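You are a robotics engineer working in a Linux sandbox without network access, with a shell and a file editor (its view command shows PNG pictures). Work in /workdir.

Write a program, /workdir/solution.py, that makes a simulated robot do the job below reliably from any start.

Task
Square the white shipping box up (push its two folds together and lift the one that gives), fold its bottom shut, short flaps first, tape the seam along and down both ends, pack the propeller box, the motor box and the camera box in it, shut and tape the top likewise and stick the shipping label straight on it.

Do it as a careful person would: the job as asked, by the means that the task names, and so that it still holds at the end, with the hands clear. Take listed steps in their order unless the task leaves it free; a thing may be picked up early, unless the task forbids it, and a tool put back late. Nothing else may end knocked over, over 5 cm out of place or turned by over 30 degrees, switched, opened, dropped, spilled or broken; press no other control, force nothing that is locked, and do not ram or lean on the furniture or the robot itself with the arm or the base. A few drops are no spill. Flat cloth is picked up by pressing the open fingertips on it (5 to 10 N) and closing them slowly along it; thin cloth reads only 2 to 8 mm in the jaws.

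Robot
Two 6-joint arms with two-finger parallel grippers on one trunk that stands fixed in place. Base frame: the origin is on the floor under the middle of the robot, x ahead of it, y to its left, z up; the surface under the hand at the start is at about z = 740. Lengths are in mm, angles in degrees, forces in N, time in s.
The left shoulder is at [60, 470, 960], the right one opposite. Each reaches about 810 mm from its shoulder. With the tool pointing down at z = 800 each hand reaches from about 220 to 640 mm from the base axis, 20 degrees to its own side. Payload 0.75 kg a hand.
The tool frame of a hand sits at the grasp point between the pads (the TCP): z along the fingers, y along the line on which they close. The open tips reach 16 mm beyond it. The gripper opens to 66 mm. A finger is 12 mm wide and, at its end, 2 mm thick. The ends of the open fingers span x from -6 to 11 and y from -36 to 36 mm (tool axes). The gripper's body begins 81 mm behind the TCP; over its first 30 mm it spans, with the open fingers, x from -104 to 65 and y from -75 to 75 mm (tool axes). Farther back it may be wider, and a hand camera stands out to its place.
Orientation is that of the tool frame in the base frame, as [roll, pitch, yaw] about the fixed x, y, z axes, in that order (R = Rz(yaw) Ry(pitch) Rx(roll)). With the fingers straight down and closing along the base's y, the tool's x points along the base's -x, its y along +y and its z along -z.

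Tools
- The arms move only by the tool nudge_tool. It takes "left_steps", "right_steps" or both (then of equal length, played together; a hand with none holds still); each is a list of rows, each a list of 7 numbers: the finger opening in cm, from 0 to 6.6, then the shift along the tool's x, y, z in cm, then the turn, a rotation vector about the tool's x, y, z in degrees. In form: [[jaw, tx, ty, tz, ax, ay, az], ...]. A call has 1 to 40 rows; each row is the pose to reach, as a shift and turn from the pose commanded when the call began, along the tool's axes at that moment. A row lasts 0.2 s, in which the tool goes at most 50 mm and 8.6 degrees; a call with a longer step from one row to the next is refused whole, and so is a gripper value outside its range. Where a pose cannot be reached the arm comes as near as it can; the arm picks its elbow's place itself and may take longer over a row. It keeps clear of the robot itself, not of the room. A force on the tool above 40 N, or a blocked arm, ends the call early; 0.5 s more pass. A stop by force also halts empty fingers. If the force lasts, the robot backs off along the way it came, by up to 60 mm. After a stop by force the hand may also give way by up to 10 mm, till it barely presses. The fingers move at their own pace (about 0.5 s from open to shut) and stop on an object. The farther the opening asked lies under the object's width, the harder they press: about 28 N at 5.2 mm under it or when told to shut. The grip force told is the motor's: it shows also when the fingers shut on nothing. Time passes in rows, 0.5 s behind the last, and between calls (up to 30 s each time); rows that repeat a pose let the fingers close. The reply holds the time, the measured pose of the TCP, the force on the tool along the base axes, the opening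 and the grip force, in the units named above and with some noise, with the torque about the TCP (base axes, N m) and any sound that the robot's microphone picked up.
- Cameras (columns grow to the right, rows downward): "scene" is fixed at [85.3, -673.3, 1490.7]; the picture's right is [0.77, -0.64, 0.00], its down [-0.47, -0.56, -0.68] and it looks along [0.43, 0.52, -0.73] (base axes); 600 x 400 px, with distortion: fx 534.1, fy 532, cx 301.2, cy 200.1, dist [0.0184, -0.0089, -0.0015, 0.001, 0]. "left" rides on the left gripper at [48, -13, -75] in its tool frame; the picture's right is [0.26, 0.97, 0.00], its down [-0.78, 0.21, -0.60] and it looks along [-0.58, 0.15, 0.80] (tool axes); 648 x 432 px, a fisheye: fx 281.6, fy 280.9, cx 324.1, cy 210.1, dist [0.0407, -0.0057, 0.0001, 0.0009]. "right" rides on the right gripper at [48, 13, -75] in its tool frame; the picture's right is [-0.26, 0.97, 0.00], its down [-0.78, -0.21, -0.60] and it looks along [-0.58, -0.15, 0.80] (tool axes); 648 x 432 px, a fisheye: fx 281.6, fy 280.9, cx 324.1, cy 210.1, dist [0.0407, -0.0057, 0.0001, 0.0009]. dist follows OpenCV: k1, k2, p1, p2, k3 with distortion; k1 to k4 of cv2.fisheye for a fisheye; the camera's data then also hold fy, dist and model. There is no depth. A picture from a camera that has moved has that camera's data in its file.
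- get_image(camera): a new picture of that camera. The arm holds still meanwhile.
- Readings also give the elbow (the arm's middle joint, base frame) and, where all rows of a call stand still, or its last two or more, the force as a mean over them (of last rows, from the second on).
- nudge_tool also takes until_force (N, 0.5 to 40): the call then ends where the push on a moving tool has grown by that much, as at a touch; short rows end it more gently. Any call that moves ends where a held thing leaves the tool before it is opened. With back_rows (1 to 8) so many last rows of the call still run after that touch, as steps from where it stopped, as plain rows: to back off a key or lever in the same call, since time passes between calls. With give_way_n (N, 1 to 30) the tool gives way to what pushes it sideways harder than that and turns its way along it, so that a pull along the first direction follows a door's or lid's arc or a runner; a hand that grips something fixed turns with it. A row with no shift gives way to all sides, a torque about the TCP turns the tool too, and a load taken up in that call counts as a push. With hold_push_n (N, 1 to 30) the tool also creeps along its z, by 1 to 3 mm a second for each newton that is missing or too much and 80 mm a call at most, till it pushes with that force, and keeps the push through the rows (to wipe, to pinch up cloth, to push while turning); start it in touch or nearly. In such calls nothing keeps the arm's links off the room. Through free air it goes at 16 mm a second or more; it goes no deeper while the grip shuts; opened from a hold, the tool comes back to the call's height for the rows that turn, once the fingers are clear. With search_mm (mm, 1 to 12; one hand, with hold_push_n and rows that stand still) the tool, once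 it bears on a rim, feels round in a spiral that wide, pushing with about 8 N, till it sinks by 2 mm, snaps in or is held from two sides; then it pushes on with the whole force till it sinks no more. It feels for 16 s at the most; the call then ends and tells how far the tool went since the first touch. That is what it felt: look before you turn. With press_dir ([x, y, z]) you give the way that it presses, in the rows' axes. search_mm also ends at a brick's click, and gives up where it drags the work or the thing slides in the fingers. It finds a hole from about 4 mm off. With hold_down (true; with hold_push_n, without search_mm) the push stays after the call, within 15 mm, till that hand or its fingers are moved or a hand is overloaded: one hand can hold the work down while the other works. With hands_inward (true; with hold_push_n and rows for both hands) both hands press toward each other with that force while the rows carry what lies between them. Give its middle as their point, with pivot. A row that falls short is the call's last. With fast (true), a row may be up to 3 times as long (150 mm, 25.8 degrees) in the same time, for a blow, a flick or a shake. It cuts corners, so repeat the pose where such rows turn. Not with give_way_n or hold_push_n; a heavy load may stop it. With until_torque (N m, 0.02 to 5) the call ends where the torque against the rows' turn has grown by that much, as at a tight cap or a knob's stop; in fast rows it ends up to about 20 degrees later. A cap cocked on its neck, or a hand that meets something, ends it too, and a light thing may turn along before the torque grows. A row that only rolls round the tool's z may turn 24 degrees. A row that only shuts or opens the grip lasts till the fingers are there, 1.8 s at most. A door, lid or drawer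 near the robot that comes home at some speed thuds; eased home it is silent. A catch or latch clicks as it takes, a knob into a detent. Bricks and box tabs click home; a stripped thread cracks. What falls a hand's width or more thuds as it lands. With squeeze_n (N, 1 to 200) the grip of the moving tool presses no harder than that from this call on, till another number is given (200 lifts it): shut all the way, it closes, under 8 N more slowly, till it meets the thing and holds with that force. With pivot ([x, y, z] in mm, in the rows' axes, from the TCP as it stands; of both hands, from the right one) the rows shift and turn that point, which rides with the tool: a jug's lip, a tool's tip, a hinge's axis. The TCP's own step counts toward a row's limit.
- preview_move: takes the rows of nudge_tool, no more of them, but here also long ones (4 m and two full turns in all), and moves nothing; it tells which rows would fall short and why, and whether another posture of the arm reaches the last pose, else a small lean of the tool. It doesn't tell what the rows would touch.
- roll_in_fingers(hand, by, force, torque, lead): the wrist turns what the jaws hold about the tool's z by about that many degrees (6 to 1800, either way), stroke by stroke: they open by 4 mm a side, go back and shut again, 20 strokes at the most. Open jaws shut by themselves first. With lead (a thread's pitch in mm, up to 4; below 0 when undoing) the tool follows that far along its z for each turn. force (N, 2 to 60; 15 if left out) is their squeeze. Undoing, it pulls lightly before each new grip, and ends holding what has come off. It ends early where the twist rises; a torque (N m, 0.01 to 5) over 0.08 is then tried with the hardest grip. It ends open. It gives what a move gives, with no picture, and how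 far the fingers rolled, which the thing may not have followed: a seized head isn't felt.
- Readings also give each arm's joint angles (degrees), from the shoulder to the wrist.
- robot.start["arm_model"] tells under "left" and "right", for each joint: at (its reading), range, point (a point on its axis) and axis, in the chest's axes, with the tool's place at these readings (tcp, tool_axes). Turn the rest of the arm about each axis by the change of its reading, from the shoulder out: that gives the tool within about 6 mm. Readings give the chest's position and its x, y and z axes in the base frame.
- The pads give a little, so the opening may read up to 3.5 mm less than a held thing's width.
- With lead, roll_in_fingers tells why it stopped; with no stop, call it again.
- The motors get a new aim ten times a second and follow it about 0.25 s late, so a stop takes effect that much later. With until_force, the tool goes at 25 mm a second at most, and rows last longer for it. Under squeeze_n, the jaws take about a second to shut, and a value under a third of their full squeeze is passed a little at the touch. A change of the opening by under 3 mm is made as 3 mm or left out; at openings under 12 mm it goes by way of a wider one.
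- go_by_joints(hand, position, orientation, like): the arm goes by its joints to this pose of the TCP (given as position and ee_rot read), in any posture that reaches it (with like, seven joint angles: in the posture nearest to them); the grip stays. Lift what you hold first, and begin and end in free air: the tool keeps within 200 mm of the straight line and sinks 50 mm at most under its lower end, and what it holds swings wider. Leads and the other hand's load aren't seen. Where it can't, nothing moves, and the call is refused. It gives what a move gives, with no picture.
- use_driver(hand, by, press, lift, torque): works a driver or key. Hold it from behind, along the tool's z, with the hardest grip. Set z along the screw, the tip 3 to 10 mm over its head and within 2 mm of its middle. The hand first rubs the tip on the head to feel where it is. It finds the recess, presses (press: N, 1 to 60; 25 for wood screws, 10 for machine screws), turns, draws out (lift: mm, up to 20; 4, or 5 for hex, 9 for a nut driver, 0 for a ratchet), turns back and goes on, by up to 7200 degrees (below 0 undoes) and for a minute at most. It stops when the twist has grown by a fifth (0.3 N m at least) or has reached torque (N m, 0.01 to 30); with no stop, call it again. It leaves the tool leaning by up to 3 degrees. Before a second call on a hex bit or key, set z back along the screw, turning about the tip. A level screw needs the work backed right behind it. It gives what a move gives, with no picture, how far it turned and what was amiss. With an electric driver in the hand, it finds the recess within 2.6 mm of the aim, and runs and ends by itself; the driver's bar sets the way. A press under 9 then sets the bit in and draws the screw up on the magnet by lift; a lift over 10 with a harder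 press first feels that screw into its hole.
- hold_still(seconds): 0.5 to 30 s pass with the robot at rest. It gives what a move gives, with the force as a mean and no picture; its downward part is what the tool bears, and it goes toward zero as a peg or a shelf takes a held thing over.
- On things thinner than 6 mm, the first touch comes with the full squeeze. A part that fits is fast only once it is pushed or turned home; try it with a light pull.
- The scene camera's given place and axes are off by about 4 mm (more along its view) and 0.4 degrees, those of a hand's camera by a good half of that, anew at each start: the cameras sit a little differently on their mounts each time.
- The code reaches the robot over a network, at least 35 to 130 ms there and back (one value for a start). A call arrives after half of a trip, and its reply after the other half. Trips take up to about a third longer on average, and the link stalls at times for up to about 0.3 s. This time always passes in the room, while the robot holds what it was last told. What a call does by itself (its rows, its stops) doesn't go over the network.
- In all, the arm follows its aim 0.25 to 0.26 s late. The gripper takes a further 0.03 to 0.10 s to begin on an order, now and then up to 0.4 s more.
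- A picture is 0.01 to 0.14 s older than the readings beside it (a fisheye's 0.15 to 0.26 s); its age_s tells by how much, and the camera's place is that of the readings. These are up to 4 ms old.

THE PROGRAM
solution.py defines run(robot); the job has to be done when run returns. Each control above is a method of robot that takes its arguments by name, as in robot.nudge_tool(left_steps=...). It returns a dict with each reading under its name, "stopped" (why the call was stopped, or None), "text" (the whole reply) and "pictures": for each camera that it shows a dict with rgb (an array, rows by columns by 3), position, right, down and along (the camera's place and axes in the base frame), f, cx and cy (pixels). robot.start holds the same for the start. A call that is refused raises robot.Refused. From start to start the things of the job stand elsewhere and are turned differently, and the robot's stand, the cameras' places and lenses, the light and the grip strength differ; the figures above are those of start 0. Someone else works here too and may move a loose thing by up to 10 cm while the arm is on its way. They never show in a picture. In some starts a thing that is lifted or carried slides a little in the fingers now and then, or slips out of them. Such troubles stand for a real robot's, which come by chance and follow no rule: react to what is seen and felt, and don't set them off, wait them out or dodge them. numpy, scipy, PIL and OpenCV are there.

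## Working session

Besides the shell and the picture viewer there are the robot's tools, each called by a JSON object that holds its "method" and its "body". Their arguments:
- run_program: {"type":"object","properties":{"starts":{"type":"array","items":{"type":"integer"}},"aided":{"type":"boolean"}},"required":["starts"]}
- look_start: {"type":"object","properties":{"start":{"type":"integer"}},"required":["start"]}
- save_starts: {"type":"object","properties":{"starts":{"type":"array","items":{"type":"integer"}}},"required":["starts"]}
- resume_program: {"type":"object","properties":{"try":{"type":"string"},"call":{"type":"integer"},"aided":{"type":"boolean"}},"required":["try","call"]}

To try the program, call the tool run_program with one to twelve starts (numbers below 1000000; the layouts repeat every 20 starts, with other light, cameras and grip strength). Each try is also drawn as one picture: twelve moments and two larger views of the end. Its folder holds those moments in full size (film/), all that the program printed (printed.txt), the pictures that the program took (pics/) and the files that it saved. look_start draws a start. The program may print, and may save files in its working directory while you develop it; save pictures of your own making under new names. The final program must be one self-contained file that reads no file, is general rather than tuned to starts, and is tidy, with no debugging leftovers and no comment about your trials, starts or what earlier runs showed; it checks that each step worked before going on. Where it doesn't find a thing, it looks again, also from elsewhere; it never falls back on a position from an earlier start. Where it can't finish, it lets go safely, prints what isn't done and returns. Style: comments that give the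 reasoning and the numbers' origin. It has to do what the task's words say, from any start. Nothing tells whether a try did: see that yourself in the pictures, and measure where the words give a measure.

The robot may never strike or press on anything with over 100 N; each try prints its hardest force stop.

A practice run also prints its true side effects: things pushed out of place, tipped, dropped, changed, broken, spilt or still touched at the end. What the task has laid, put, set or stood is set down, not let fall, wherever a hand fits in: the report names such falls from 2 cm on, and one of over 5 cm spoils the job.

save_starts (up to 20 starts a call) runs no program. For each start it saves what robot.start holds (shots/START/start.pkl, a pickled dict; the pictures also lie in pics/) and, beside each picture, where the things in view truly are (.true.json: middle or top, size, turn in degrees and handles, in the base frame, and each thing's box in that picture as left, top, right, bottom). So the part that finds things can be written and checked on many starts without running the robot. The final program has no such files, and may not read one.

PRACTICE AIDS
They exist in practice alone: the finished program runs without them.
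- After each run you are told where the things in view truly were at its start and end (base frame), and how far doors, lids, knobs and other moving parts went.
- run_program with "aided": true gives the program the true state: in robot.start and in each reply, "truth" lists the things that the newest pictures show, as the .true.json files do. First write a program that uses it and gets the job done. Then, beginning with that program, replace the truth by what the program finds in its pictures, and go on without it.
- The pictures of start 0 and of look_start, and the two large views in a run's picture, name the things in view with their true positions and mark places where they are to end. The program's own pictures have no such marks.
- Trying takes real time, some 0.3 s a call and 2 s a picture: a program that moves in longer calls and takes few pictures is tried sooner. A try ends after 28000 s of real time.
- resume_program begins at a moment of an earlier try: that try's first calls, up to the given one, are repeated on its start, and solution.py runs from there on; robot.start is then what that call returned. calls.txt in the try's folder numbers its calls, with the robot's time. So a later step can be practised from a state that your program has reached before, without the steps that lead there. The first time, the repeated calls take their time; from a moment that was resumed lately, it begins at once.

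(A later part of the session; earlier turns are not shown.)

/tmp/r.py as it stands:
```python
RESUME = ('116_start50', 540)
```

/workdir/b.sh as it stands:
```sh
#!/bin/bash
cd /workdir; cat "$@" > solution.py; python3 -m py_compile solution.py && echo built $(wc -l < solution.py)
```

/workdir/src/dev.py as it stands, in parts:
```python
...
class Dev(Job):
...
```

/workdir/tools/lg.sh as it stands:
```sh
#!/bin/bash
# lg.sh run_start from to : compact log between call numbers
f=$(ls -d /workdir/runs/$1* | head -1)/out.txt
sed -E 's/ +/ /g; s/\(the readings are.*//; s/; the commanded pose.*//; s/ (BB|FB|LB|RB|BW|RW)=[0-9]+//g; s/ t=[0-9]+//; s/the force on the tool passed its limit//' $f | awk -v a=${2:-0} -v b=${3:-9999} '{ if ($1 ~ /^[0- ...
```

```bash
cd /workdir; sed -n 1,344p final/6acts.py
```

```text
# ---------------------------------------------------------------------------------------------------------------
# Actions. Each gives orders to `bot`, the real one or a rehearsal of it. Its last arguments are the ways in which
# it can be done. Without a target, one that moves the box is rehearsed no farther than its setting out.
# Side +1 is the left hand's, side -1 the right hand's.

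# A hand that has nothing to do waits here, high and far out, with its camera toward the work.
REST = {"left": pose([250, 400, 1080], axes_zx(lean(-50, 25), -rz(-50) @ X)),
        "right": pose([270, -470, 1080], axes_zx(lean(50, 25), -rz(50) @ X))}


def both(function, *arguments):
    return {"left": function(1, *arguments), "right": function(-1, *arguments)}


def pick(bot, thing, hand, grasp, skew=0):
    """Takes a thing from the table. `grasp` is the tool's pose in the thing's frame. Jaws set `skew` turn it as they shut."""
    def above(height):
        T = thing.frame() @ grasp
        return {hand: pose(T[:3, 3] + height * Z, rz(skew) @ T[:3, :3])}

    bot.jaws(**{hand: min(OPEN, thing.width + 18 + abs(skew))})
    bot.travel(**{other(hand): REST[other(hand)]})
    bot.arrive(thing, **above(75))
    bot.move(**above(45), step=10)
    bot.settle(hand)
    bot.check(thing, hand)
    bot.move(**above(0), step=10)
    bot.settle(hand)
    lifted = [above(0)[hand] @ inv(grasp) @ T @ grasp for T in thing.ascent(grasp)]
    bot.grip(**{hand: 0})
    bot.hold(hand, thing, grasp)
    bot.move(**{hand: lifted}, step=12, turn=4)


def put(bot, thing, hand, grasp, place):
    """Lays the thing down with its frame at `place`. For the last few mm the arm no longer bears its weight."""
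    grasp, place = bot.hold(hand, thing, grasp), shifted(place, -thing.sunk * Z)
    *low, near, high = (place @ T for T in thing.ascent(grasp))
    bot.travel(**{hand: high @ grasp})
    grasp = bot.hold(hand, thing, grasp)
    bot.move(**{hand: near @ grasp}, step=12)
    bot.settle(hand)
    bot.move(**{hand: [T @ grasp for T in low[::-1]]}, step=10, turn=4)
    bot.release(hand)
    bot.move(**{hand: place @ grasp}, step=3)
    bot.grip(**{hand: min(OPEN, thing.width + 18)})
    bot.move(**{hand: shifted(place @ grasp, 70 * Z)}, step=12)


def slide(bot, box, target, left_way, right_way):
    """Slides the flat box over the table between the fingertips. Each way begins with their place along the fold.

    The left hand, which has far to reach, leans with shut fingers; the right one's stand upright and keep the fold down.
    """
    def at_fold(side, ground, out, height):
        if side > 0:
            along, slant, azimuth, spin = left_way
            point = [along, LONG / 2 + 3 + 3 * cos(spin) + out, height + 1.5]
            return ground @ tip_at(point, lean(azimuth, slant), -rz(azimuth + spin) @ X, 3.5 + 5.5 * cos(spin))
        along, slant, facing = right_way
        point = [along, -LONG / 2 - SHORT * cos(box.corner) - out, SHORT * sin(max(box.corner - 4, 0)) + height]
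        return ground @ tip_at(point, lean(90, slant), -facing * Y, 3.5 - 5.5 * facing)

    start, end = box.ground(), (target or box).ground()
    bot.jaws(left=0, right=OPEN)
    bot.arrive(box, **both(at_fold, start, 10, 50))
    bot.move(**both(at_fold, start, 10, 8), step=10)
    bot.settle(*HANDS, tolerance=1.5)
    bot.move(**both(lambda side: [at_fold(side, start, out, -0.5) for out in (10, 0)]), step=3)
    way = [blend(start, end, s) for s in (0, 0, *np.linspace(0, 1, 7))]
    across = way[5][:3, :3] @ unit([left_way[0] - right_way[0], LONG + SHORT, 0])
    bot.move(**both(lambda side: [at_fold(side, ground, 0, -0.5) for ground in way]), step=8, turn=2,
             push=both(lambda side: -6 * side * across - Z))
    for ground in way[4::2]:
        bot.sweep(moved(ground @ inv(start), box.balls()))
    bot.move(**both(lambda side: [at_fold(side, end, 8, height) for height in (2, 20)]), step=5)
    bot.move(**both(at_fold, end, 10, 60))


def open_up(bot, box):
    """Pushes the folds together and lifts the right one, which gives, along its arc till the box is square.

    A push above or below a fold's crease keeps the box shut. So each fingertip, 11 mm wide, is pressed on the table and
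    leans till its leading corner is at the crease, 3 and 7 mm up. As the left wall rises, the left hand leans out of its way.
    """
    ground = box.ground()

    def left(corner, out=0, height=-1):
        slant = np.interp(corner, [20, 80], [17, 52])
        return ground @ tip_at([0, LONG / 2 + 11 * cos(slant) + 3 * sin(corner) + out, height], lean(-90, slant), Y, 9)

    def right(corner, out=0, height=-1):
        radius, slant = np.interp(corner, [0, 30, 60], [SHORT, SHORT - 2, SHORT - 10]), np.interp(corner, [10, 40], [37, 28])
        y = -LONG / 2 - radius * cos(corner) - CARD * sin(corner) - out
        return ground @ tip_at([0, y, height + 11 * sin(slant) + radius * sin(corner)], lean(90, slant), -Y, -2)

    def swing(first, last, **how):
        corners = np.linspace(first, last, int((last - first) / 4) + 2)
        bot.move(left=[left(corner) for corner in corners], right=[right(corner) for corner in corners], **how)

    def pushing(force, *down):
        return both(lambda side: -force * side * ground[:3, 1] - down[side < 0] * Z)

    bot.jaws(left=OPEN, right=OPEN)
    bot.arrive(box, left=left(0, 13, 45), right=right(0, 13, 45))
    bot.move(left=left(0, 12, 6), right=right(0, 12, 6), step=10)
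    bot.settle(*HANDS, tolerance=1.5)
    bot.move(left=[left(0, 9), left(0)], right=[right(0, 9), right(0)], step=3, push=pushing(0, 5, 3))
    bot.move(left=[left(0)] * 3, right=[right(0)] * 3, push=pushing(21, 5, 3))
    swing(0, 10, push=pushing(21, 5, 0))
    swing(10, 26, push=pushing(12, 3, 0))
    swing(26, 92, wait=10)
    for corner in (10, 50, 92):
        bot.sweep(box.at(corner=corner).balls())
    bot.move(right=[right(corner) for corner in range(88, 20, -4)] + [right(24, 25), right(24, 25, 60)])
    bot.move(left=left(92, 10, 60), step=12)


def stand_up(bot, box, target, facing):
    """Scoops up the upper bottom flap, pinches it, and turns the box bottom up in the air; dragged, it would fall flat."""
    rise, half = CARD + SHORT * sin(box.corner), LONG_HINGE + FLAP
    far_edge = box.ground() @ pose([half, -SHORT / 2 * cos(box.corner), 0])

    def at_flap(edge, tipped, slant, opening):
        """The lower pad, 28 mm from its end, is at the flap's edge while the box is tipped about `edge`."""
        R = axes_zx(lean(0, slant), -facing * Y)
        return edge @ pose(ry(tipped) @ [-2 * half, 0, rise + 2 * (opening == 0)] - R @ [3.5, facing * opening / 2, -12], R)

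    scoop = at_flap(far_edge, 0, 45, OPEN)
    bot.jaws(right=OPEN)
    bot.travel(left=REST["left"])
    bot.arrive(box, right=shifted(scoop, far_edge[:3, :3] @ [-38, 0, 20]))
    bot.settle("right", tolerance=2)
    bot.move(right=[shifted(scoop, far_edge[:3, :3] @ [-10, 0, 0])] + [at_flap(far_edge, a, 45 + a / 3, OPEN) for a in range(0, 26, 3)], step=6)
    bot.jaws(right=0)
    bot.move(right=at_flap(far_edge, 32, 58, 0), wait=3)
    end = target.ground() @ pose([-CARD - SHORT / 2 * sin(box.corner), 0, 0]) if target else far_edge
    way = [(shifted(blend(far_edge, end, s), 25 * Z), 32 + 58 * s) for s in np.linspace(0, bool(target), 8)]
    bot.move(right=[at_flap(edge, a, 90 - a, 0) for edge, a in way], step=10)
    for edge, a in way[::2]:
        bot.sweep(moved(edge @ pose(R=ry(a)) @ inv(far_edge), box.balls()))
    if target:
        down = shifted(at_flap(end, 90, 0, 0), -Z)
        bot.move(right=down, step=5)
        bot.grip(right=40)
        bot.move(right=shifted(down, 60 * Z))


def carry(bot, box, target, bend, slants):
    """Carries the box by its upright short flaps. By turning them it bends the corners to `bend` on the way, if given."""
    def at_flap(side, rim, corner, lift):
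        R = rz(corner - 90)
        return rim @ pose(side * (LONG / 2 * Y + R @ (CARD / 2 * Y)) + (45 + lift) * Z, R @ axes_zx(lean(0, slants[side < 0]), -X))

    start, end = box.rim(), (target or box).rim()
    way = [(blend(start, end, s), box.corner) for s in np.linspace(0, 1, 7)]
    if bend:
        way += [(end, corner) for corner in (*np.linspace(box.corner, bend, 14), *[bend] * 4, *np.linspace(bend, target.corner, 8))]
    bot.jaws(left=40, right=40)
    bot.arrive(box, **both(at_flap, *way[0], 56))
    bot.settle(*HANDS, tolerance=2)
    bot.move(**both(at_flap, *way[0], 0), step=12)
    bot.grip(left=0, right=0)
    bot.move(**both(at_flap, *way[0], 12), step=6)
    bot.move(**both(lambda side: [at_flap(side, rim, corner, 12) for rim, corner in way]), step=20)
    for rim, corner in way[3::3]:
        bot.sweep(box.at(*rim[:2, 3], heading(rim[:, 0]), corner).balls())
    bot.move(**both(at_flap, *way[-1], -1), step=4)
    bot.grip(left=36, right=36)
    bot.move(**both(at_flap, *way[-1], 56), step=15)


def crease(bot, box, opening, slants):
    """Folds the short flaps in and pinches each against its wall. Bent that far, they spring back to about level."""
    rim = box.rim()

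    def astride(side, inward, height):
        """The inner fingertip's place, from the flap's hinge, while the jaws are open."""
        point = [20, side * (LONG / 2 - inward + OPEN / 2), SHORT_HINGE - LONG_HINGE + height]
        return rim @ tip_at(point, lean(0, slants[side < 0]), -X)

    def arc(side):
        return [astride(side, 52 * sin(a) - np.interp(a, [0, 60, 90], [20, 8, 6]), 52 * cos(a) + CARD * sin(a)) for a in np.arange(0, 91, 7.5)]

    inward = (OPEN + opening) / 2 - CARD
    bot.jaws(left=OPEN, right=OPEN)
    bot.arrive(box, **both(astride, -32, 90))
    bot.settle(*HANDS, tolerance=2)
    bot.move(**both(astride, -32, 55))
    bot.move(**both(arc))
    bot.move(**both(astride, inward, -38), step=8)
    bot.grip(left=opening, right=opening)
    bot.move(**both(astride, inward, -38), wait=4)
    bot.grip(left=OPEN, right=OPEN)
    bot.move(**both(astride, inward, 90), step=15)


def fold(bot, box, swings):
    """Folds both long flaps down at once, so that the pushes cancel. They spring back half way."""
    rim = box.rim()

    def on_flap(side, a, out=0):
        off = np.interp(a, [-35, 0, 60, 90], [11, 8, 6, CARD]) + out
        point = [side * (SHORT / 2 - 60 * sin(a) + off * cos(a)), 0, 60 * cos(a) + off * sin(a)]
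        azimuth = 90 + 90 * side + swings[side < 0]
        return rim @ tip_at(point, lean(azimuth, np.interp(a, [-35, 0, 90], [52, 42, 52])), -rz(azimuth) @ X, 0)

    def against(side, a):
        return rim[:3, :3] @ vec(-side * cos(a), 0, -sin(a)) * np.interp(a, [-30, 0, 30, 90], [0, 4, 7, 9])

    first = min(0, *box.flaps.value[2:])
    bot.jaws(left=0, right=0)
    bot.arrive(box, **both(on_flap, first, 24))
    bot.settle(*HANDS, tolerance=2)
    bot.move(**both(on_flap, first, 3))
    for last in (20, 55, 86):
        bot.move(**both(lambda side: [on_flap(side, a) for a in np.linspace(first, last, 7)]), push=both(against, last), wait=3)
        first = last
    bot.move(**both(lambda side: [on_flap(side, a) for a in range(80, 19, -10)] + [on_flap(side, 20, 20)]))


# The jaws hold the handle next to the roll, near the gun's centre of weight. To reach both ends of the box they have
# to lean toward its head; the plain grasp serves only to move the gun about.
GUN_GRASP, PLAIN_GUN_GRASP = pose([-44, -17, 4], axes_zx(lean(0, 35), X)), pose([-40, -17, 4], axes_zx(-Z, -X))


def topple(bot, gun, slant, spin):
    """Pushes over a gun that stands on edge, so that it lies on its plate. It tips by itself after 25 degrees.

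    Pushed level, it only slides; so the fingertip rises with it on an arc about the plate's lower edge.
    """
    azimuth = heading(-gun.frame()[:3, 2])
    edge = pose([*apply(gun.frame(), [35, 7, -26])[:2], TABLE], rz(azimuth))

    def at_roll(angle, out=0, up=0):
        return edge @ tip_at(ry(angle) @ [-52 - out, 0, 82] + up * Z, lean(0, slant), rz(spin) @ X)

    bot.jaws(right=0)
    bot.travel(left=REST["left"], right=at_roll(0, 22, 60))
    bot.move(right=[at_roll(0, 22)] + [at_roll(angle) for angle in range(0, 51, 10)] + [at_roll(50, up=60)], step=6)


def heave(bot, gun, target, along, facing, slant, drag):
    """Raises the gun by the handle till it hangs, and lays it down as `target`. It turns between the pads meanwhile, so it
    can change sides. The head is dragged by `drag` if the arm does not reach over it.

    The pads' friction holds the hanging gun some 15 degrees off plumb. It has to lean the new way before it touches down.
    """
    def at_handle(lying, angle, slant=0, drag=0, up=0):
        frame = lying.frame()
        R = rz(heading(frame[:, 0])) @ ry(-slant) @ axes_zx(-Z, facing * np.sign(frame[2, 2]) * X)
        T = frame @ lying.raised(angle, drag * (1 - cos(angle)))
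        bot.sweep(moved(T, gun.own_balls))
        return pose(apply(T, [along, -17, 0]) + up * Z - R @ [3.5, 0, 8], R)

    bot.jaws(right=44)
    bot.travel(left=REST["left"])
    bot.arrive(gun, right=at_handle(gun, 0, slant, up=75))
    bot.settle("right")
    bot.move(right=at_handle(gun, 0, slant), step=10)
    bot.grip(right=0)
    bot.move(right=[at_handle(gun, 75 * s, slant * (1 - s), drag, 40 * (s == 1)) for s in np.linspace(0.1, 1, 10)], step=15)
    if target:
        bot.bear("right", gun, inv(gun.frame() @ gun.raised(75)) @ at_handle(gun, 75))
        bot.travel(right=at_handle(target, 75, up=40))
        bot.move(right=at_handle(target, 75, 42, up=40))
        bot.release("right")
        bot.move(right=[at_handle(target, 75 * s, 20 + 22 * s) for s in np.linspace(1, 0, 10)], step=15)
        bot.grip(right=44)
        bot.move(right=at_handle(target, 0, 20, up=70), step=12)


def tape(bot, box, gun, steepest, swing):
    """Rolls the tape up one end, along the seam and down the other end, while the left hand keeps the flaps shut.

    Tape sticks where the roller presses with some 6 N. The gun is always drawn, never pushed, or it would jam.
    """
    rim = box.rim()

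    def roller(y, z, pitch):
        """At pitch 0 the handle points up; with more it leans the way that the gun goes."""
        return rim @ pose([0, y, z], np.column_stack([-Z, -Y, -X]) @ rz(pitch)) @ pose(-gun.tip) @ grasp

    def roller_at():
        return apply(inv(rim) @ bot.pose("right") @ inv(grasp), gun.tip)

    def roll(rows):
        """Each row holds the roller's axis (y, z), the gun's pitch, the push (y, z) and the length of a step."""
        for y, z, pitch, push_y, push_z, step in rows:
            bot.move(right=roller(y, z, pitch), push={"right": rim[:3, :3] @ [0, push_y, push_z]}, step=step, turn=3, wait=int(abs(push_y) > 6))

    def along_wall(side, first, last):
        """Feels for an end wall and rolls along it, harder each time until tape is heard to rip off the roll."""
        for push in (8, 9.5, 11):
            roll([(side * 132, *first, 0, 0, 4), (side * 121, *first, -side * 7, 0, 4)])
            inside = roller_at()[1] - side * 5
            roll([(inside, *first, -side * push, 0, 4)])
            bot.listen()
            roll([(inside, *last, -side * push, -side * 3, 4)])
            if bot.heard("rip"):
                return
            roll([(side * 132, *last, 0, 0, 5)])

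    def on_seam(height):
        return rim @ tip_at([0, 85, height], lean(-90, 38), Y, -2)

    def beside_seam(height):
        return rim @ tip_at([62, 10, height], lean(180 + swing, 48), rz(swing) @ X, -2)

    def checked_grasp():
        held = bot.hold("right", gun, GUN_GRASP)
        if (np.array(gap(held, GUN_GRASP)) > [12, 13]).any():
            raise Hindered("the tape gun has slid in the fingers")
        return held

    grasp = checked_grasp()
    bot.jaws(left=62)
    bot.arrive(box, left=on_seam(85))
    bot.move(left=on_seam(62))
    bot.settle("left")
    bot.move(left=on_seam(25), step=8, push={"left": -14 * Z})
    bot.jaws(left=40)
    bot.move(left=on_seam(CARD), step=5, push={"left": -20 * Z})
    bot.travel(right=roller(-150, -42, -10))
    grasp = checked_grasp()
    bot.move(right=roller(-150, -42, -10))
    bot.settle("right")
    along_wall(-1, (-42, -10), (0, -5))
    roll([(-120, 16, 8, 5, 0, 4), (-110, 16, 15, 2, -2, 4), (-105, 12, 17, 3, -7, 4), (-62, 12, 20, 3, -7, 5)])
    # The tape now holds the flaps, and the left hand clears the seam. It goes on holding the box down.
    bot.move(left=on_seam(30), step=8)
    bot.jaws(left=30)
    bot.move(left=beside_seam(40))
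    bot.move(left=beside_seam(CARD), step=8, push={"left": -20 * Z})
    # The gun rocks in the jaws by 4 degrees either way. So the roller rides 5 mm higher on the lid than is read, and
    # once it has dropped over the far edge, which is felt for, it hangs 10 mm lower and farther out.
    roll([(85, 11, 25, 3, -8, 6), (104, 8, 55, 2, -8, 6)])
    level = roller_at()[2]
    for y in range(108, 144, 4):
        roll([(y, 8, 55, 0, -8, 2)])
        if roller_at()[2] < level - 5:
            break
```

```bash
cd /workdir; cat final/2bot.py; cat src/dev.py; cat r.sh; cat src/scan_flip.py
```

```text
# A joint comes to rest short of its command: by its friction in the way it last turned, and by what its soft
# drive yields to a torque. Both were measured on the arms (degrees; degrees per N m).
FRICTION = vec(0.15, 0.5, 0.42, 0.19, 0.26, 0.2)
FRICTION_PER_NM = vec(0, 0.088, 0, 0, 0, 0)
YIELD_PER_NM = vec(0.3, 0.205, 0.085, 0.54, 0.25, 1.1)
OPEN = 66.0


def joint_torques(points, axes, at, force, last=5):
    """Torques (N m) that a force at a point puts on the joints up to `last`."""
    torques = np.einsum("ij,ij->i", np.cross(at - points, force), axes) / 1000
    torques[last + 1:] = 0
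    return torques


class Arm:
    """One arm. `q` are its joints as read; poses are true ones, corrected by the errors that the pictures showed."""

    def __init__(self, hand):
        self.hand = hand
        # Zero errors of the six joints, then the shift and the tilt of the arm's foot (it dips a little forward).
        self.errors = Unknown([1, 1, 1, 3, 3, 3, 4, 4, 3, 0.3, 0.3], [0] * 9 + [0.1, 0.4])
        self.q = self.told = self.opening = self.cmd = self.goal = self.held = None
        self.way, self.trim, self.push = np.zeros(6), np.zeros(6), np.zeros(3)
        self.jaw = self.jaw_sent = OPEN

    def read(self, reply):
        h = self.hand
        self.told = pose(reply[h + "_position"], Rotation.from_euler("xyz", reply[h + "_ee_rot"], degrees=True).as_matrix())
        self.q = ik(h, self.told, flipped=reply[h + "_joint angles"][5] < 0)
        self.opening = reply[h + "_finger_gap"]

    def foot(self):
        errors, shoulder = self.errors.value, SHOULDER[self.hand]
        R = rotv([errors[9], errors[10], 0])
        return pose(shoulder + errors[6:9] - R @ shoulder, R)

    def pose_at(self, q):
        return self.foot() @ fk(self.hand, q + self.errors.value[:6])

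    def joints_at(self, T):
        return ik(self.hand, inv(self.foot()) @ T) - self.errors.value[:6]

    @property
    def pose(self):
        return self.pose_at(self.q)

    def command(self, q, before, push):
        """The pose to command so that the joints come from `before` to q and press with `push` there."""
        self.way = np.where(np.abs(q - before) > 0.03, np.sign(q - before), self.way)
        T, points, axes = chain(self.hand, q)
        weights = [((points[1] + points[2]) / 2, 0.8, 1), ((points[2] + points[3]) / 2, 0.7, 2), (apply(T, [-12, 0, -110]), 0.9, 5)]
        tip = apply(T, [3.5, 0, 16])
        if self.held:
            weights.append((apply(T @ self.held.in_hand, self.held.middle), self.held.mass, 5))
            tip = apply(T @ self.held.in_hand, self.held.tip)
        torque = sum(joint_torques(points, axes, at, -9.81 * kg * Z, last) for at, kg, last in weights)
        torque -= joint_torques(points, axes, tip, push)
        friction = FRICTION + FRICTION_PER_NM * np.abs(torque)
        return fk(self.hand, q + self.way * friction - YIELD_PER_NM * torque + self.trim)


def subdivide(starts, paths, step, turn):
    """Cuts the hands' paths alike into pieces of at most `step` mm and `turn` degrees."""
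    before, rows = dict(starts), {h: [] for h in paths}
    for k in range(len(next(iter(paths.values())))):
        n = max(int(np.ceil(max(np.array(gap(before[h], paths[h][k])) / [step, turn]) - 1e-3)) for h in paths) or 1
        for h in paths:
            rows[h] += [blend(before[h], paths[h][k], (i + 1) / n) for i in range(n)]
            before[h] = paths[h][k]
    return rows


def as_lists(poses):
    return {h: p if isinstance(p, list) else [p] for h, p in poses.items()}


class Bot:
    """Moves the soft arms to true poses, and presses with them by commanding what the wanted force will bend them."""

    def __init__(self, robot):
        self.robot, self.sounds = robot, []
        self.arms = {h: Arm(h) for h in HANDS}
        self.read(robot.start)

    def read(self, reply):
        self.reply = reply
        self.sounds += [line for line in reply["text"].splitlines() if line.startswith("heard")]
        for arm in self.arms.values():
            arm.read(reply)

    def listen(self):
        self.sounds = []

    def heard(self, sound):
        return any(sound in line for line in self.sounds)

    def take_over(self, *hands):
        """Rows count from the commanded pose, which no reading tells: command one that holds the arm where it is."""
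        for h in hands:
            arm = self.arms[h]
            arm.way, arm.trim = np.zeros(6), np.zeros(6)
            arm.cmd = arm.command(arm.q, arm.q, arm.push)
            try:
                self.read(self.robot.go_by_joints(
                    hand=h, position=arm.cmd[:3, 3].tolist(), like=np.insert(arm.q * MIRROR[h], 2, 0).tolist(),
                    orientation=Rotation.from_matrix(arm.cmd[:3, :3]).as_euler("xyz", degrees=True).tolist()))
            except self.robot.Refused:
                arm.cmd = arm.told
            arm.goal = arm.pose

    def send(self, commands, wait):
        """Plays commanded poses and then `wait` rows at rest. Gives the reason if the robot stopped on the way."""
        rows = subdivide({h: self.arms[h].cmd for h in commands}, commands, 49, 8.5)
        rows = {h: r + r[-1:] * wait for h, r in rows.items()}
        for first in range(0, len(next(iter(rows.values()))), 40):
            steps = {}
            for h in rows:
                arm, part = self.arms[h], rows[h][first:first + 40]
                shifts = [inv(arm.cmd) @ T for T in part]
                steps[h + "_steps"] = [[arm.jaw / 10, *(D[:3, 3] / 10).tolist(), *logr(D[:3, :3]).tolist()] for D in shifts]
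                arm.cmd, arm.jaw_sent = part[-1], arm.jaw
            self.read(self.robot.nudge_tool(**steps))
            stopped = self.reply["stopped"]
            if stopped:
                self.take_over(*rows)
                return stopped
        return None

    def follow(self, joint_rows, push=None, wait=1):
        """Takes the arms through rows of joint angles; `push` is reached within the first three rows.

        The force is reckoned from the motors, and friction alone can trip its stop: then the rest goes at half speed.
        """
        for _ in range(3):
            commands = {}
            for h, rows in joint_rows.items():
                arm, wanted = self.arms[h], np.asarray((push or {}).get(h, np.zeros(3)), float)
                before, commands[h] = arm.q, []
                for k, q in enumerate(rows):
                    share = min(1.0, (k + 1) / min(3, len(rows)))
                    commands[h].append(arm.command(q, before, arm.push + share * (wanted - arm.push)))
                    before = np.where(np.abs(q - before) > 0.03, q, before)
                arm.goal, arm.push = arm.pose_at(rows[-1]), wanted
            stopped = self.send(commands, wait)
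            for arm in self.arms.values():
                if arm.held and arm.opening < arm.held.width - 8:
                    raise Hindered(f"the {arm.held.name} has left the fingers")
            if not stopped:
                return
            k = np.argmin(sum(np.abs(np.array(rows) - self.arms[h].q).sum(axis=1) for h, rows in joint_rows.items()))
            rest = {h: [self.arms[h].q] + rows[k:] for h, rows in joint_rows.items()}
            joint_rows = {h: [q for a, b in zip(rows, rows[1:]) for q in ((a + b) / 2, b)] for h, rows in rest.items()}
        raise Hindered(stopped)

    def move(self, step=25, turn=6, push=None, wait=1, **poses):
        """Moves the hands on straight lines through one pose each, or through lists of as many poses."""
        rows = subdivide({h: self.arms[h].goal for h in poses}, as_lists(poses), step, turn)
        self.follow({h: [self.arms[h].joints_at(T) for T in rows[h]] for h in rows}, push, wait)

    def settle(self, *hands, tolerance=1.0):
        """In free air: trims the commands until the hands are where they were sent. Straight moves keep the trim."""
        for _ in range(5):
            commands = {}
            for h in hands:
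                arm = self.arms[h]
                far, turned = gap(arm.pose, arm.goal)
                if far > tolerance or turned > 0.7 * tolerance:
                    q = arm.joints_at(arm.goal)
                    short = q - arm.q
                    arm.trim = np.clip(arm.trim + np.where(short * arm.way > 0, 0.9, 0.4) * short * (np.abs(short) > 0.03), -2, 2)
                    commands[h] = [arm.command(q, arm.q, arm.push)]
            if not commands:
                return
            if self.send(commands, wait=0):
                raise Hindered("a hand met something")

    def jaws(self, **openings):
        """Sets the openings that the jaws take with the next move."""
        for h, opening in openings.items():
            self.arms[h].jaw = opening

    def grip(self, **openings):
        """Opens or shuts the jaws with the hands still. Card that gives way can stop the call; then it is repeated."""
        self.jaws(**openings)
        still = {h: [self.arms[h].cmd] for h in openings if openings[h] != self.arms[h].jaw_sent}
        if still and self.send(still, wait=2):
            self.send({h: [self.arms[h].cmd] for h in still}, wait=2)


# ---- development only
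import pickle, time, traceback
np.set_printoptions(precision=1, suppress=True, linewidth=220)
_out = open('out.txt', 'w'); _print = print
def log(*a): _print(*a, file=_out, flush=True)
MAX_H = 7; _h = []
def print(*a):
    _print(str(a[0])[:110]); log('PRINT', *a); _h.append(1)
    if len(_h) >= MAX_H and 'While' in a[0]: raise SystemExit
RESUME = None; VERB = False
TRUE = {'shipping box': 'white shipping box', 'tape gun': 'blue tape gun'}
class Count:
    def __init__(s, r): s.r = r; s.start = r.start; s.n = 0; s.Refused = r.Refused; s.truth = {}; s.heard = []; s.t = 0
    def __getattr__(s, k):
        f = getattr(s.r, k)
        def g(**kw):
            s.n += 1
            try: r = f(**kw)
            except s.Refused as e: log('  call', s.n, k, 'REFUSED', str(e)[:150]); raise
            s.t = r.get('t', s.t)
            if k == 'get_image':
                for x in r.get('truth') or []: s.truth[x['name']] = dict(x, n=s.n)
                return r
            extra = [l for l in r.get('text', '').split('\n') if l and not l.startswith(('t:', 'left_', 'right_', 'chest', 'left joints', 'right joints', 'stopped in')) and 'stops so far' not in l]
            s.heard += ['%d:%s' % (s.n, l[7:30]) for l in extra if l.startswith('heard')]; extra = [l for l in extra if not l.startswith('heard')]
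            if r.get('stopped') or extra: log('  call', s.n, 'STOP', (r.get('stopped') or '')[:100], [e[:120] for e in extra])
            return r
        return g
class Pick(pickle.Pickler):
    def persistent_id(s, o):
        if isinstance(o, Count): return 'robot'
        if isinstance(o, type) and globals().get(o.__name__) is o: return o.__name__
class Unpick(pickle.Unpickler):
    def persistent_load(s, k): return None if k == 'robot' else globals()[k]
_share = share
def share(shots, points, colour, outward=None):
    v = _share(shots, points, colour, outward)
    if colour == MAT or v < 0.9: log('    share', colour, len(points), '%.2f' % v)
    return v
class Dev(Job):
    def views(s, targets, *a):
        shots = super().views(targets, *a)
        if a:
            rim = s.box.rim()
            log('    tape', *[''.join('.+#'[int(2.99 * _share(shots, apply(rim, [(x, side * 113.5, z) for x in (-9, 0, 9)]), TAPE, side * rim[:3, 1]))] for z in range(-2, -75, -5)) for side in (-1, 1)],
                ''.join('.+#'[int(2.99 * _share(shots, apply(rim, [(x, y, CARD) for x in (-9, 9)]), TAPE, Z))] for y in range(-108, 109, 6)),
                'facing', *['%.2f' % (unit(x.frames()[0][:3, 3] - t) @ rim[:3, 1]) for x, t in zip(shots[1:], targets)])
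        return shots
    def n(s): return s.robot.n
    def shoot(s, camera):
        shot = super().shoot(camera); shot.n = s.n(); shot.camera = camera
        s.__dict__.setdefault('cams', {})[s.n()] = (camera, shot.frames()[0], np.vstack([true_balls(a, a.q, a.opening) for a in s.arms.values()])); return shot
    def tell(s, thing):
        tr = s.robot.truth; fresh = lambda k: tr[k] if k in tr and tr[k]['n'] > s.n() - 4 else None
        if thing is s.box:
            a = ' '.join(''.join(w[0] for w in k.replace('white shipping ', '').split()[1:3]).upper() + '=%.0f' % v['now'] for k, v in sorted(tr.items()) if 'now' in v and fresh(k) and abs(v['now']) > 3)
            t = fresh('white shipping box'); off = ''
            if t:
                W = [T @ [CARD / 2, 0, 0, 1] for T in thing.frames()[6::3]]
                d = min((w[:3] - t['centre'] for w in W), key=np.linalg.norm); off = 'off %s yaw %s tilt %s' % (d, t.get('yaw'), t.get('tilt'))
            return '%s %s fl %s met %.2f | %s %s' % (thing.stance, thing.where.value, thing.flaps.value.round(), thing.met, off, a)
        t = fresh(next((k for k in tr if thing.name in k and (thing.name != 'label' or k.endswith('label'))), ''))
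        T = thing.frame()
        return '%s %s %s %.1f met %.2f | %s' % (thing.name, thing.stance if thing.stances and thing.stance != list(thing.stances)[0] else '', T[:3, 3], heading(T[:, 0]), thing.met, 'off %s yaw %s tilt %s' % (T[:3, 3] - t['centre'], t.get('yaw'), t.get('tilt')) if t else '')
    def look(s, thing, *g):
        shots = super().look(thing, *g)
        log('  ', s.n(), 'look', s.tell(thing)); s.dump(); return shots
    def arrive(s, thing, **poses):
        super().arrive(thing, **poses)
        if thing is not s.box and VERB: log('  ', s.n(), 'arrive', s.tell(thing))
    def hold(s, hand, thing, grasp):
        r = super().hold(hand, thing, grasp); D = inv(grasp) @ r
        if VERB or thing.met < 0.5 or (np.array(gap(grasp, r)) > [5, 5]).any(): log('  ', s.n(), 'hold', s.tell(thing), 'moved', D[:3, 3], logr(D[:3, :3]))
        return r
    def do(s, action, thing, *args, touching=()):
        b = s.best(-200, s.space([thing, *touching]), action, thing, *args); n = s.n()
        log(' ', n, action.__name__, thing.name[:6], *(['room %.0f' % b.room, b.way] if b else ['NO ROOM']), *[a.where.value for a in args if isinstance(a, Box)])
        if b and b.room < 4: why(s, s.space([thing, *touching]), action, thing, *args, *b.way, top=2, print=lambda *a: log('     ', *a))
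        try: super().do(action, thing, *args, touching=touching)
        finally:
            if s.robot.heard: log('    heard', ' '.join(s.robot.heard)); s.robot.heard = []
    def dump(s): pickle.dump(s.__dict__.get('cams'), open('cams.pkl', 'wb'))
    def attempt(s, name, act):
        with open('state%d.pkl' % s.n(), 'wb') as f: Pick(f).dump(s.__dict__)
        log('STEP', s.n(), name, 't=%.0f cpu=%.0f' % (s.robot.t, time.process_time()))
        if name == STOP_AT: raise SystemExit
        return super().attempt(name, act)
    def take_over(s, *hands):
        if not (RESUME and s.n() == RESUME[1]): super().take_over(*hands)
    def work(s):
        if RESUME: s.gun_home = s.home
        super().work()
    def survey(s):
        if RESUME: return
        super().survey()
        log('  survey', *['%.2f' % t.met for t in s.things[:6]], s.box.where.value, *[s.arms[h].errors.value[:6] for h in HANDS])
STOP_AT = None
exec(open('/workdir/tools/why.py').read())
def run(robot):
    if not RESUME: pickle.dump({k: v if k != 'pictures' else {c: {a: b for a, b in p.items() if a != 'rgb'} for c, p in v.items()} for k, v in robot.start.items()}, open('start.pkl', 'wb'))
    job = Dev.__new__(Dev) if RESUME else Dev(Count(robot))
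    if RESUME:
        d = Unpick(open('/workdir/runs/%s/state%d.pkl' % RESUME, 'rb')).load(); d['robot'] = Count(robot); job.__dict__.update(dict(sounds=[], scant=SCANT, doubted=None), **d); job.robot.n = RESUME[1]
        for a in job.arms.values(): a.jaw_sent = a.jaw
        Dev.home = job.gun_home; upgrade(job)
    try: job.run()
    except SystemExit: pass
    except Exception: log(traceback.format_exc())
    job.dump(); log('END', job.n(), 't=%.0f cpu=%.0f' % (job.robot.t, time.process_time()))
def upgrade(job):
    for t in [job.gun, job.gun_home]:
        if t.stance is None: t.rest('plate')
    for w in job.wares:
        if w.stance is None: w.__dict__.update({k: v for k, v in Ware(w.name, tuple(int(x) for x in w.size), w.shapes[0][1], w.slot).__dict__.items() if k in ('colour', 'stances', 'stance')})
#!/bin/bash
# r.sh [run call [stop_at]]: dev build
cd /workdir; : > /tmp/r.py
[ -n "$1" ] && [ "$1" != - ] && echo "RESUME = ('$(basename $(ls -d runs/$1*|head -1))', $2)" >> /tmp/r.py
[ -n "$3" ] && echo "STOP_AT = \"$3\"" >> /tmp/r.py
./b.sh final/*.py src/dev.py /tmp/r.py $EXTRA
# dev: holds the box at the turning place, shifts the right hand sideways and tests whether a roll of the left hand is followed
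_flip = flip
def state(s):
    s.shoot('scene'); tr = s.robot.truth; g = lambda k: np.array(tr['white shipping box' + k]['centre'], float) if tr.get('white shipping box' + k, {}).get('n', 0) == s.n() else None
    f = [g(k) for k in ('', ' back wall')]; a = [g(k) for k in (' front bottom flap', ' back bottom flap')]
    out = []
    for w, b in zip(f, a):
        if w is not None and b is not None:
            d = inv(TURNING_PLACE)[:3, :3] @ (b - w); out.append('roll %.0f' % np.degrees(np.arctan2(d[1], d[2])) + ' at %s' % apply(inv(TURNING_PLACE), w).round())
    return ' '.join(out[:2]) + ' F %.0f %.0f' % tuple(np.linalg.norm(s.reply[h + '_force']) for h in HANDS)
def flip(bot, box, target, tilt, swing):
    if isinstance(bot, Rehearsal): return _flip(bot, box, target, tilt, swing)
    half, start = SHORT / 2 + CARD, box.rim() @ pose(-82 * Z)
    def way(shares):
        frames = [shifted(blend(start, TURNING_PLACE, s * s), (s - s * s) * (TURNING_PLACE - start)[2, 3] * Z) for s in shares]
        return [clasp(T, half, 0, tilt * (1 - s * s), swing + (-30 - swing) * s, 45 + 15 * s) for T, s in zip(frames, shares)]
    def top(roll, dy, dz=0):
        c = clasp(TURNING_PLACE, half, roll, 0, -30, 60); c['right'] = shifted(c['right'], TURNING_PLACE[:3, :3] @ [0, dy, dz]); return c
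    for N, offs in SCAN:
        take_between(bot, box, start, half, 0, tilt, swing, 45)
        squeezed(bot, [clasp(start, half, 0, tilt, swing, 45)] * 3, N); log('   N', N, state(bot))
        for c in way(np.linspace(0.1, 1, 7)): squeezed(bot, [c], N, step=10, turn=4); log('     up', state(bot))
        for dy in offs:
            squeezed(bot, [top(0, dy)], N, step=2, wait=2); a = state(bot)
            squeezed(bot, [top(-r, dy) for r in (6, 12, 18)], N); b = state(bot)
            squeezed(bot, [top(-r, dy) for r in (12, 6, 0)], N); log('   dy', dy, a, '|', b)
        raise SystemExit
WAYS[flip] = WAYS[_flip]
```

```bash
cd /workdir; cat tools/upto.py; cat tools/fa.sh; cat tools/why.py; sed -n 73,160p final/3plan.py
```

```text
"""upto(k, step): the ideal simulation of layout k up to a step (cached in /tmp)"""
import sys; _a=sys.argv; sys.argv=['x']; _n=__name__; __name__='x'
exec(open('/workdir/tools/feas.py').read()); __name__=_n; sys.argv=_a
class Stop(Exception): pass
class _P(pickle.Pickler):
    def persistent_id(s,o): return o.__name__ if isinstance(o,type) and globals().get(o.__name__) is o else None
class _U(pickle.Unpickler):
    def persistent_load(s,k): return globals()[k]
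def upto(k,step,fresh=False):
    f='/tmp/upto_%d_%s.pkl'%(k,step.replace(' ','_'))
    if fresh or not os.path.exists(f):
        p=Sim(k); at=Sim.attempt
        def attempt(s,name,act):
            if name==step: raise Stop
            return at(s,name,act)
        Sim.attempt=attempt
        try: p.survey();p.gun_home=p.gun.at();p.work()
        except Stop: pass
        finally: Sim.attempt=at
        _P(open(f,'wb')).dump(p.__dict__)
    p=Sim.__new__(Sim);p.__dict__.update(_U(open(f,'rb')).load());return p
#!/bin/bash
# fa.sh layouts... : offline planning on two CPUs; details in v/f_N.txt
cd /workdir; export OMP_NUM_THREADS=1 OPENBLAS_NUM_THREADS=1
printf '%s\n' "$@" | xargs -P2 -I{} sh -c 'V=1 timeout ${T:-400} python3 tools/feas.py {} > v/f_{}.txt 2>&1'
for k in "$@"; do grep -h "^[0-9]* [0-9]*s \|While\|Error" v/f_$k.txt | sed -E 's/ \.//g' | cut -c1-220; done
"""why(J, space, action, *args): lists the tightest constraints of a rehearsal"""
def why(J, space, action, *args, top=4, print=print):
    rec=[]; orig=Rehearsal.travel
    def travel(self, **poses):
        for h,T in poses.items():
            arm=self.arms[h]; q=arm.joints_at(T); balls=true_balls(arm,q,self.jaw[h],self.load[h]); body=balls[:LINK_BALLS+len(HAND_BALLS)]
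            def worst(sp,b):
                g=[sp.gap(x[None]) for x in b]; k=int(np.argmin(g)); return g[k],k,b[k,:3].round()
            stretch=REACH-np.linalg.norm(T[:3,3]-HAND*T[:3,2]-SHOULDER[h]); lim=np.minimum(Q_MAX-q,np.where(np.arange(6)==2,99,np.where(np.arange(6)==4,np.interp(q[4], [0, 8, 108], [-7, 0, 300])/3,q-Q_MIN)))
            p=T[:3,3].round()
            rec.append((stretch,h,'stretch',p)); rec.append((3*lim.min(),h,'q%d'%(lim.argmin()+1),p,q.round()))
            g,k,b=worst(self.space,balls); rec.append((g+5,h,'things',p,k,b))
            g,k,b=worst(BODY,balls); rec.append((g+5,h,'body',p,k,b))
            g,k,b=worst(BODY,arm_balls(h,q,self.jaw[h])); rec.append((g+5,h,'body read',p,k,b))
            rec.append((FEET.gap(balls[LINK_BALLS:])+5,h,'feet',p)); rec.append(((body[:,2]-body[:,3]).min()-TABLE+15,h,'table',p))
        orig(self,**poses)
        if len(self.balls)==2: rec.append((10+apart(*self.balls.values()),'both','apart',*[T[:3,3].round() for T in self.at.values()]))
    Rehearsal.travel=travel
    try: r=J.rehearse(space,-999,action,*args)
    finally: Rehearsal.travel=orig
    print(action.__name__,'room %.0f'%r.room); seen=set()
    for x in sorted(rec,key=lambda x:x[0]):
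        if x[1:3] not in seen and len(seen)<top: seen.add(x[1:3]); print('   %.0f'%x[0],*x[1:])
class Cramped(Exception):
    """A rehearsed action has too little room."""


class Rehearsal:
    """Takes the same orders as the real bot but moves nothing: it finds the least room (mm) that an action would have."""

    def __init__(self, arms, space, need):
        self.arms, self.space, self.need, self.room = arms, space, need, np.inf
        self.jaw, self.load = {h: OPEN for h in HANDS}, {h: None for h in HANDS}
        self.at, self.q, self.balls, self.swept = {}, {}, {}, []

    def limit(self, room):
        self.room = min(self.room, room)
        if self.room <= self.need:
            raise Cramped

    def travel(self, **poses):
        for h, T in poses.items():
            arm = self.arms[h]
            q = arm.joints_at(T)
            stretch = REACH - np.linalg.norm(T[:3, 3] - HAND * T[:3, 2] - SHOULDER[h])
            # A degree of a joint's range counts as 3 mm; the elbow's lower end is taken care of by the stretch.
            # A nearly straight wrist is to be avoided, but it still works.
            self.limit(min(stretch, 3 * (Q_MAX - q).min(), 3 * np.delete(q - Q_MIN, [2, 4]).min(), np.interp(q[4], [0, 8, 108], [-7, 0, 300])))
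            balls = true_balls(arm, q, self.jaw[h], self.load[h])
            body = balls[:LINK_BALLS + len(HAND_BALLS)]
            # The balls stand out beyond the parts by some 5 mm, and fingers and load may well touch the table.
            self.limit(5 + min(self.space.gap(balls), body_gap(arm, q, self.jaw[h], balls), (body[:, 2] - body[:, 3]).min() - TABLE + 10))
            self.at[h], self.q[h], self.balls[h] = T, q, balls
            self.swept.append(balls)
        if len(self.balls) == 2:
            self.limit(10 + apart(*self.balls.values()))

    def arrive(self, thing, **poses):
        self.travel(**poses)

    def check(self, thing, *hands):
        pass

    def pose(self, hand):
        return self.at[hand]

    def move(self, step=None, turn=None, push=None, wait=None, **poses):
        paths = as_lists(poses)
        if self.at.keys() >= paths.keys():
            paths = subdivide(self.at, paths, 50, 25)
        count = len(next(iter(paths.values())))
        for k in range(count):
            now, before = {h: path[k] for h, path in paths.items()}, dict(self.q)
            if k == count - 1 or any(h not in self.at or max(np.array(gap(self.at[h], T)) / [25, 15]) > 1 for h, T in now.items()):
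                self.travel(**now)
                # A wrist that whirls round passes its singularity or the end of its range.
                self.limit(min(90 - np.abs(self.q[h] - before.get(h, self.q[h])).max() for h in now))

    def jaws(self, **openings):
        self.jaw.update(openings)

    grip = jaws

    def hold(self, hand, thing, grasp):
        grasp = inv(thing.in_hand) if thing.holder else grasp
        self.load[hand] = moved(inv(grasp), thing.own_balls)
        return grasp

    bear = hold

    def release(self, hand):
        self.load[hand] = None

    def sweep(self, balls):
        """Takes in the room that the moving box needs. Flat, it passes under the robot's plate."""
        self.limit(min(self.space.gap(balls), BODY.gap(np.vstack([balls[balls[:, 2] > TABLE + 25], [500, 0, 0, 0]]))))
        self.swept.append(balls + [0, 0, 0, 8])

    def settle(self, *hands, tolerance=None):
        pass

    def listen(self):
        pass

    def heard(self, sound):
        return True


class Mover(Bot):
    """Adds free travel that keeps clear of the things, of the robot's body and of the other arm."""
```

```bash
cd /workdir; W=170 tools/lg.sh 116_start48 600 900 | head -70
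```

```text
 607 look on bottom [468.8 -49.6 47.6 92.6] fl [ 3. 1. -31. -31.] met 0.72 | off [-1.4 -0.4 0.2] yaw 137.0 tilt 90 BT=-31 FT=-33 LW=87
 607 crease shippi room 15 ((2, 22),)
 626 look on bottom [469.6 -51.4 47.1 92.5] fl [ 86. 86. -31. -31.] met 0.76 | off [-2.1 -0.8 0.2] yaw 137.0 tilt 90 BT=-31 FT=-33 LT=82 LW=87 RT=88
STEP 626 fold the top's long flaps cpu=95
 626 fold shippi room 15 ((35, 35),)
 646 look on bottom [480.8 -39.7 46.2 90.9] fl [86. 86. 47. 40.] met 0.78 | off [-1.5 0.1 0.2] yaw 136.0 tilt 90 BT=47 FT=41 LT=87 LW=89 RT=88
STEP 646 tape the top cpu=97
 646 shove shippi room 14 (90, 40, -45) [481.1 -57.8 51.8 90.9]
 670 look on bottom [499.5 -79. 44. 91. ] fl [86. 86. 47. 39.] met 0.75 | off [-1.7 -0.3 0.2] yaw 134.0 tilt 90 BT=47 FT=40 LT=87 LW=89 RT=87
 670 shove shippi room 5 (90, 40, -45) [476.7 -52.5 51.6 91. ]
 691 look on bottom [493.8 -75.8 44.1 91.1] fl [86. 86. 47. 39.] met 0.79 | off [-1.3 -0.3 -0.8] yaw 134.0 tilt 90 BT=46 FT=40 LT=87 LW=89 RT=87
 691 shove shippi room 7 (90, 40, -45) [472.3 -55. 50.6 91.1]
 714 look on bottom [491. -78. 43.9 90.9] fl [86. 86. 47. 40.] met 0.78 | off [-1.5 -0.1 -0.8] yaw 134.0 tilt 90 BT=46 FT=40 LT=87 LW=89 RT=87
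 714 pick tape g room 18 ()
 728 tape shippi room -31 (66, 25)
 tape room -31
 -31 left stretch [533. -15. 892.]
 -24 left q2 [533. -15. 855.] [-32. 76. 11. -51. 83. 80.]
PRINT While trying to tape the top: no room to tape the shipping box.
 728 put tape g room 15 ()
 742 look on bottom [490.7 -77.9 43.9 91. ] fl [86. 86. 47. 40.] met 0.76 | off [-1.7 -0.1 -0.8] yaw 134.0 tilt 90 BT=46 FT=40 LT=87 LW=89 RT=87
STEP 742 tape the top cpu=149
 742 shove shippi room 7 (90, 40, -45) [474.7 -60.2 51.4 91. ]
 762 look on bottom [490.2 -84.9 42.5 91. ] fl [86. 87. 46. 40.] met 0.76 | off [-1.5 0.3 -0.8] yaw 133.0 tilt 90 BT=46 FT=40 LT=87 LW=89 RT=87
 762 shove shippi room 4 (90, 40, -45) [475.6 -56.4 51.1 91. ]
 shove room 4
 4 left q5 [401. 12. 831.] [-54. 33. 104. 133. 9. 37.]
 11 left body [354. 42. 822.] 21 [221. 120. 824.]
 784 look on bottom [492.7 -80.9 43.8 91. ] fl [86. 87. 46. 40.] met 0.78 | off [-1.8 0. -0.8] yaw 134.0 tilt 90 BT=46 FT=40 LT=87 LW=89 RT=87
 784 shove shippi room 6 (90, 40, -45) [477. -60. 50.6 91. ]
 805 look on bottom [479.6 -57.5 49.4 91. ] fl [86. 87. 47. 39.] met 0.73 | off [-1.2 -0.6 -0.8] yaw 139.0 tilt 90 BT=46 FT=40 LT=87 LW=89 RT=87
 805 pick tape g room 19 ()
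 817 tape shippi room 10 (66, 25)
 heard 838:rip 840:rip, rip 844:rip 848:rip, rip, rip, rip 849:rip 855:rip 857:rip, snap, rip 861:snap
 862 put tape g room 17 ()
 880 look on bottom [480.8 -58.2 49.2 91. ] fl [90. 90. 90. 90.] met 0.71 | off [-1.4 -0.1 0.2] yaw 139.0 tilt 90 BT=90 FT=90 LT=90 LW=89 RT=90
 tape ############### ############### ##################################### facing 0.66 -0.47
STEP 890 stick the label on cpu=203
 890 shove shippi room 16 (90, 40, -45) [453.8 -58.2 40.2 91. ]
```

```bash
cd /workdir; cat src/watch.py; cat > /tmp/y.py <<'E'
WATCH, CAMS_ = ('shove',), ('scene',)
_chg = Dev.change_box
def _once(s, *a):
    _chg(s, *a); raise SystemExit
Dev.change_box = _once
E
EXTRA="src/watch.py /tmp/y.py" ./r.sh 116 646; ls runs | tail -5
```

```text
# dev: after every move within the watched actions, take pictures and log the truth of the box
WATCH, CAMS_ = (), ('scene', 'left', 'right')
_do, _move = Dev.do, Dev.move
def do_(s, action, thing, *a, **k):
    s.watching = action.__name__ in WATCH
    try: _do(s, action, thing, *a, **k)
    finally: s.watching = False
def move_(s, **k):
    r = _move(s, **k)
    if getattr(s, 'watching', False):
        n = s.n()
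        for c in CAMS_: s.shoot(c)
        t = s.robot.truth.get(WATCH_THING); 
        log('    w', n, *['%s %s d%s' % (h[0], s.arms[h].pose[:3, 3].round(), (s.arms[h].pose - s.arms[h].goal)[:3, 3].round()) for h in HANDS if h in k], {k: t.get(k) for k in ('centre', 'yaw', 'tilt')} if t and t['n'] > n else '')
    return r
WATCH_THING = 'white shipping box'
Dev.do, Dev.move = do_, move_
built 2579
116_start50
116_start51
117_start50
118_start50
119_start50
```

{"method": "resume_program", "body": {"try": "116_start48", "call": 646, "aided": true}}

```text
start 48: the program ran to its end; ended at 1225 s after 30 calls; force stops 1, the hardest at 40 N; side effects: none; picture: runs/120_start48/film.png
truly, at the start (base frame, mm): propeller box middle [348.0, 80.0, 755.0], turned 86.0 degrees; white shipping box inside top [457.0, -102.0, 818.0], turned -122.0 degrees; motor box middle [266.0, -60.0, 760.0], turned -88.0 degrees; camera box middle [428.0, 229.0, 757.0], turned 127.0 degrees; shipping label middle [558.0, 184.0, 815.0], turned -55.0 degrees; white shipping box back bottom flap middle [340.0, -205.0, 751.0], turned to 0.0 degrees (shut 90.0, open 0.0); white shipping box left bottom flap middle [442.0, -51.0, 748.0], turned to 0.0 degrees (shut 90.0, open 0.0); white shipping box front bottom flap middle [420.0, -79.0, 742.0], turned to 0.0 degrees (shut 90.0, open 0.0); white shipping box right bottom flap middle [324.0, -237.0, 744.0], turned to -0.0 degrees (shut 90.0, open 0.0); white shipping box back wall middle [415.0, -253.0, 751.0], turned to 178.0 degrees (shut 90.0, open 0.0); label feeder middle [580.0, 199.0, 777.0], turned -55.0 degrees; white shipping box right wall middle [396.0, -283.0, 744.0], turned to 2.0 degrees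 (shut 90.0, open 0.0); white shipping box left wall middle [514.0, -97.0, 748.0], turned to 2.0 degrees (shut 90.0, open 0.0); white shipping box back top flap middle [490.0, -300.0, 751.0], turned to 0.0 degrees (shut 90.0, open 0.0); white shipping box front top flap middle [570.0, -174.0, 742.0], turned to 0.0 degrees (shut 90.0, open 0.0); white shipping box right top flap middle [468.0, -328.0, 744.0], turned to -0.0 degrees (shut 90.0, open 0.0)
truly, at the end (base frame, mm): white shipping box middle [446.0, -135.0, 792.0], turned 134.0 degrees; propeller box middle [536.0, -112.0, 762.0], turned -137.0 degrees; motor box middle [517.0, -38.0, 766.0], turned -133.0 degrees; shipping label middle [558.0, 184.0, 815.0], turned -55.0 degrees; white shipping box front top flap middle [464.0, -118.0, 872.0], turned to 40.6 degrees (shut 90.0, open 0.0); white shipping box left top flap middle [552.0, -134.0, 841.0], turned to 86.9 degrees (shut 90.0, open 0.0); white shipping box right top flap middle [450.0, -27.0, 841.0], turned to 87.3 degrees (shut 90.0, open 0.0); white shipping box left wall middle [579.0, -161.0, 792.0], turned to 89.1 degrees (shut 90.0, open 0.0); white shipping box back top flap middle [535.0, -46.0, 869.0], turned to 46.5 degrees (shut 90.0, open 0.0); white shipping box right wall middle [423.0, 0.0, 792.0], turned to 89.1 degrees (shut 90.0, open 0.0); leaflet middle [772.0, -201.0, 873.0], turned -94.0 degrees; white shipping box left bottom flap middle [552.0, -134.0, 745.0], turned to 89.7 degrees (shut 90.0, open 0.0); label feeder middle [580.0, 199.0, 777.0], turned -55.0 degrees; white shipping box right bottom flap middle [450.0, -27.0, 745.0], turned to 89.7 degrees (shut 90.0, open 0.0); white shipping box back wall middle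 [555.0, -26.0, 792.0], turned to 90.9 degrees (shut 90.0, open 0.0); blue tape gun middle [415.0, -615.0, 769.0], turned 11.0 degrees
truly, parts that move: white shipping box back bottom flap turns from 90 (shut) to 0 (open) degrees: 0 at the start, -1 to 90.5 on the way, 90 at the end; white shipping box left bottom flap turns from 90 (shut) to 0 (open) degrees: 0 at the start, 0 to 153.9 on the way, 89.7 at the end; white shipping box front bottom flap turns from 90 (shut) to 0 (open) degrees: 0 at the start, -0.5 to 90.5 on the way, 90 at the end; white shipping box right bottom flap turns from 90 (shut) to 0 (open) degrees: -0 at the start, -0.1 to 153.9 on the way, 89.7 at the end; white shipping box back wall turns from 90 (shut) to 0 (open) degrees: 178 at the start, 49.5 to 178 on the way, 90.9 at the end; white shipping box right wall turns from 90 (shut) to 0 (open) degrees: 2 at the start, 2 to 130.5 on the way, 89.1 at the end; white shipping box left wall turns from 90 (shut) to 0 (open) degrees: 2 at the start, 2 to 130.5 on the way, 89.1 at the end; white shipping box back top flap turns from 90 (shut) to 0 (open) degrees: 0 at the start, -64.3 to 90.3 on the way, 46.5 at the end
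```

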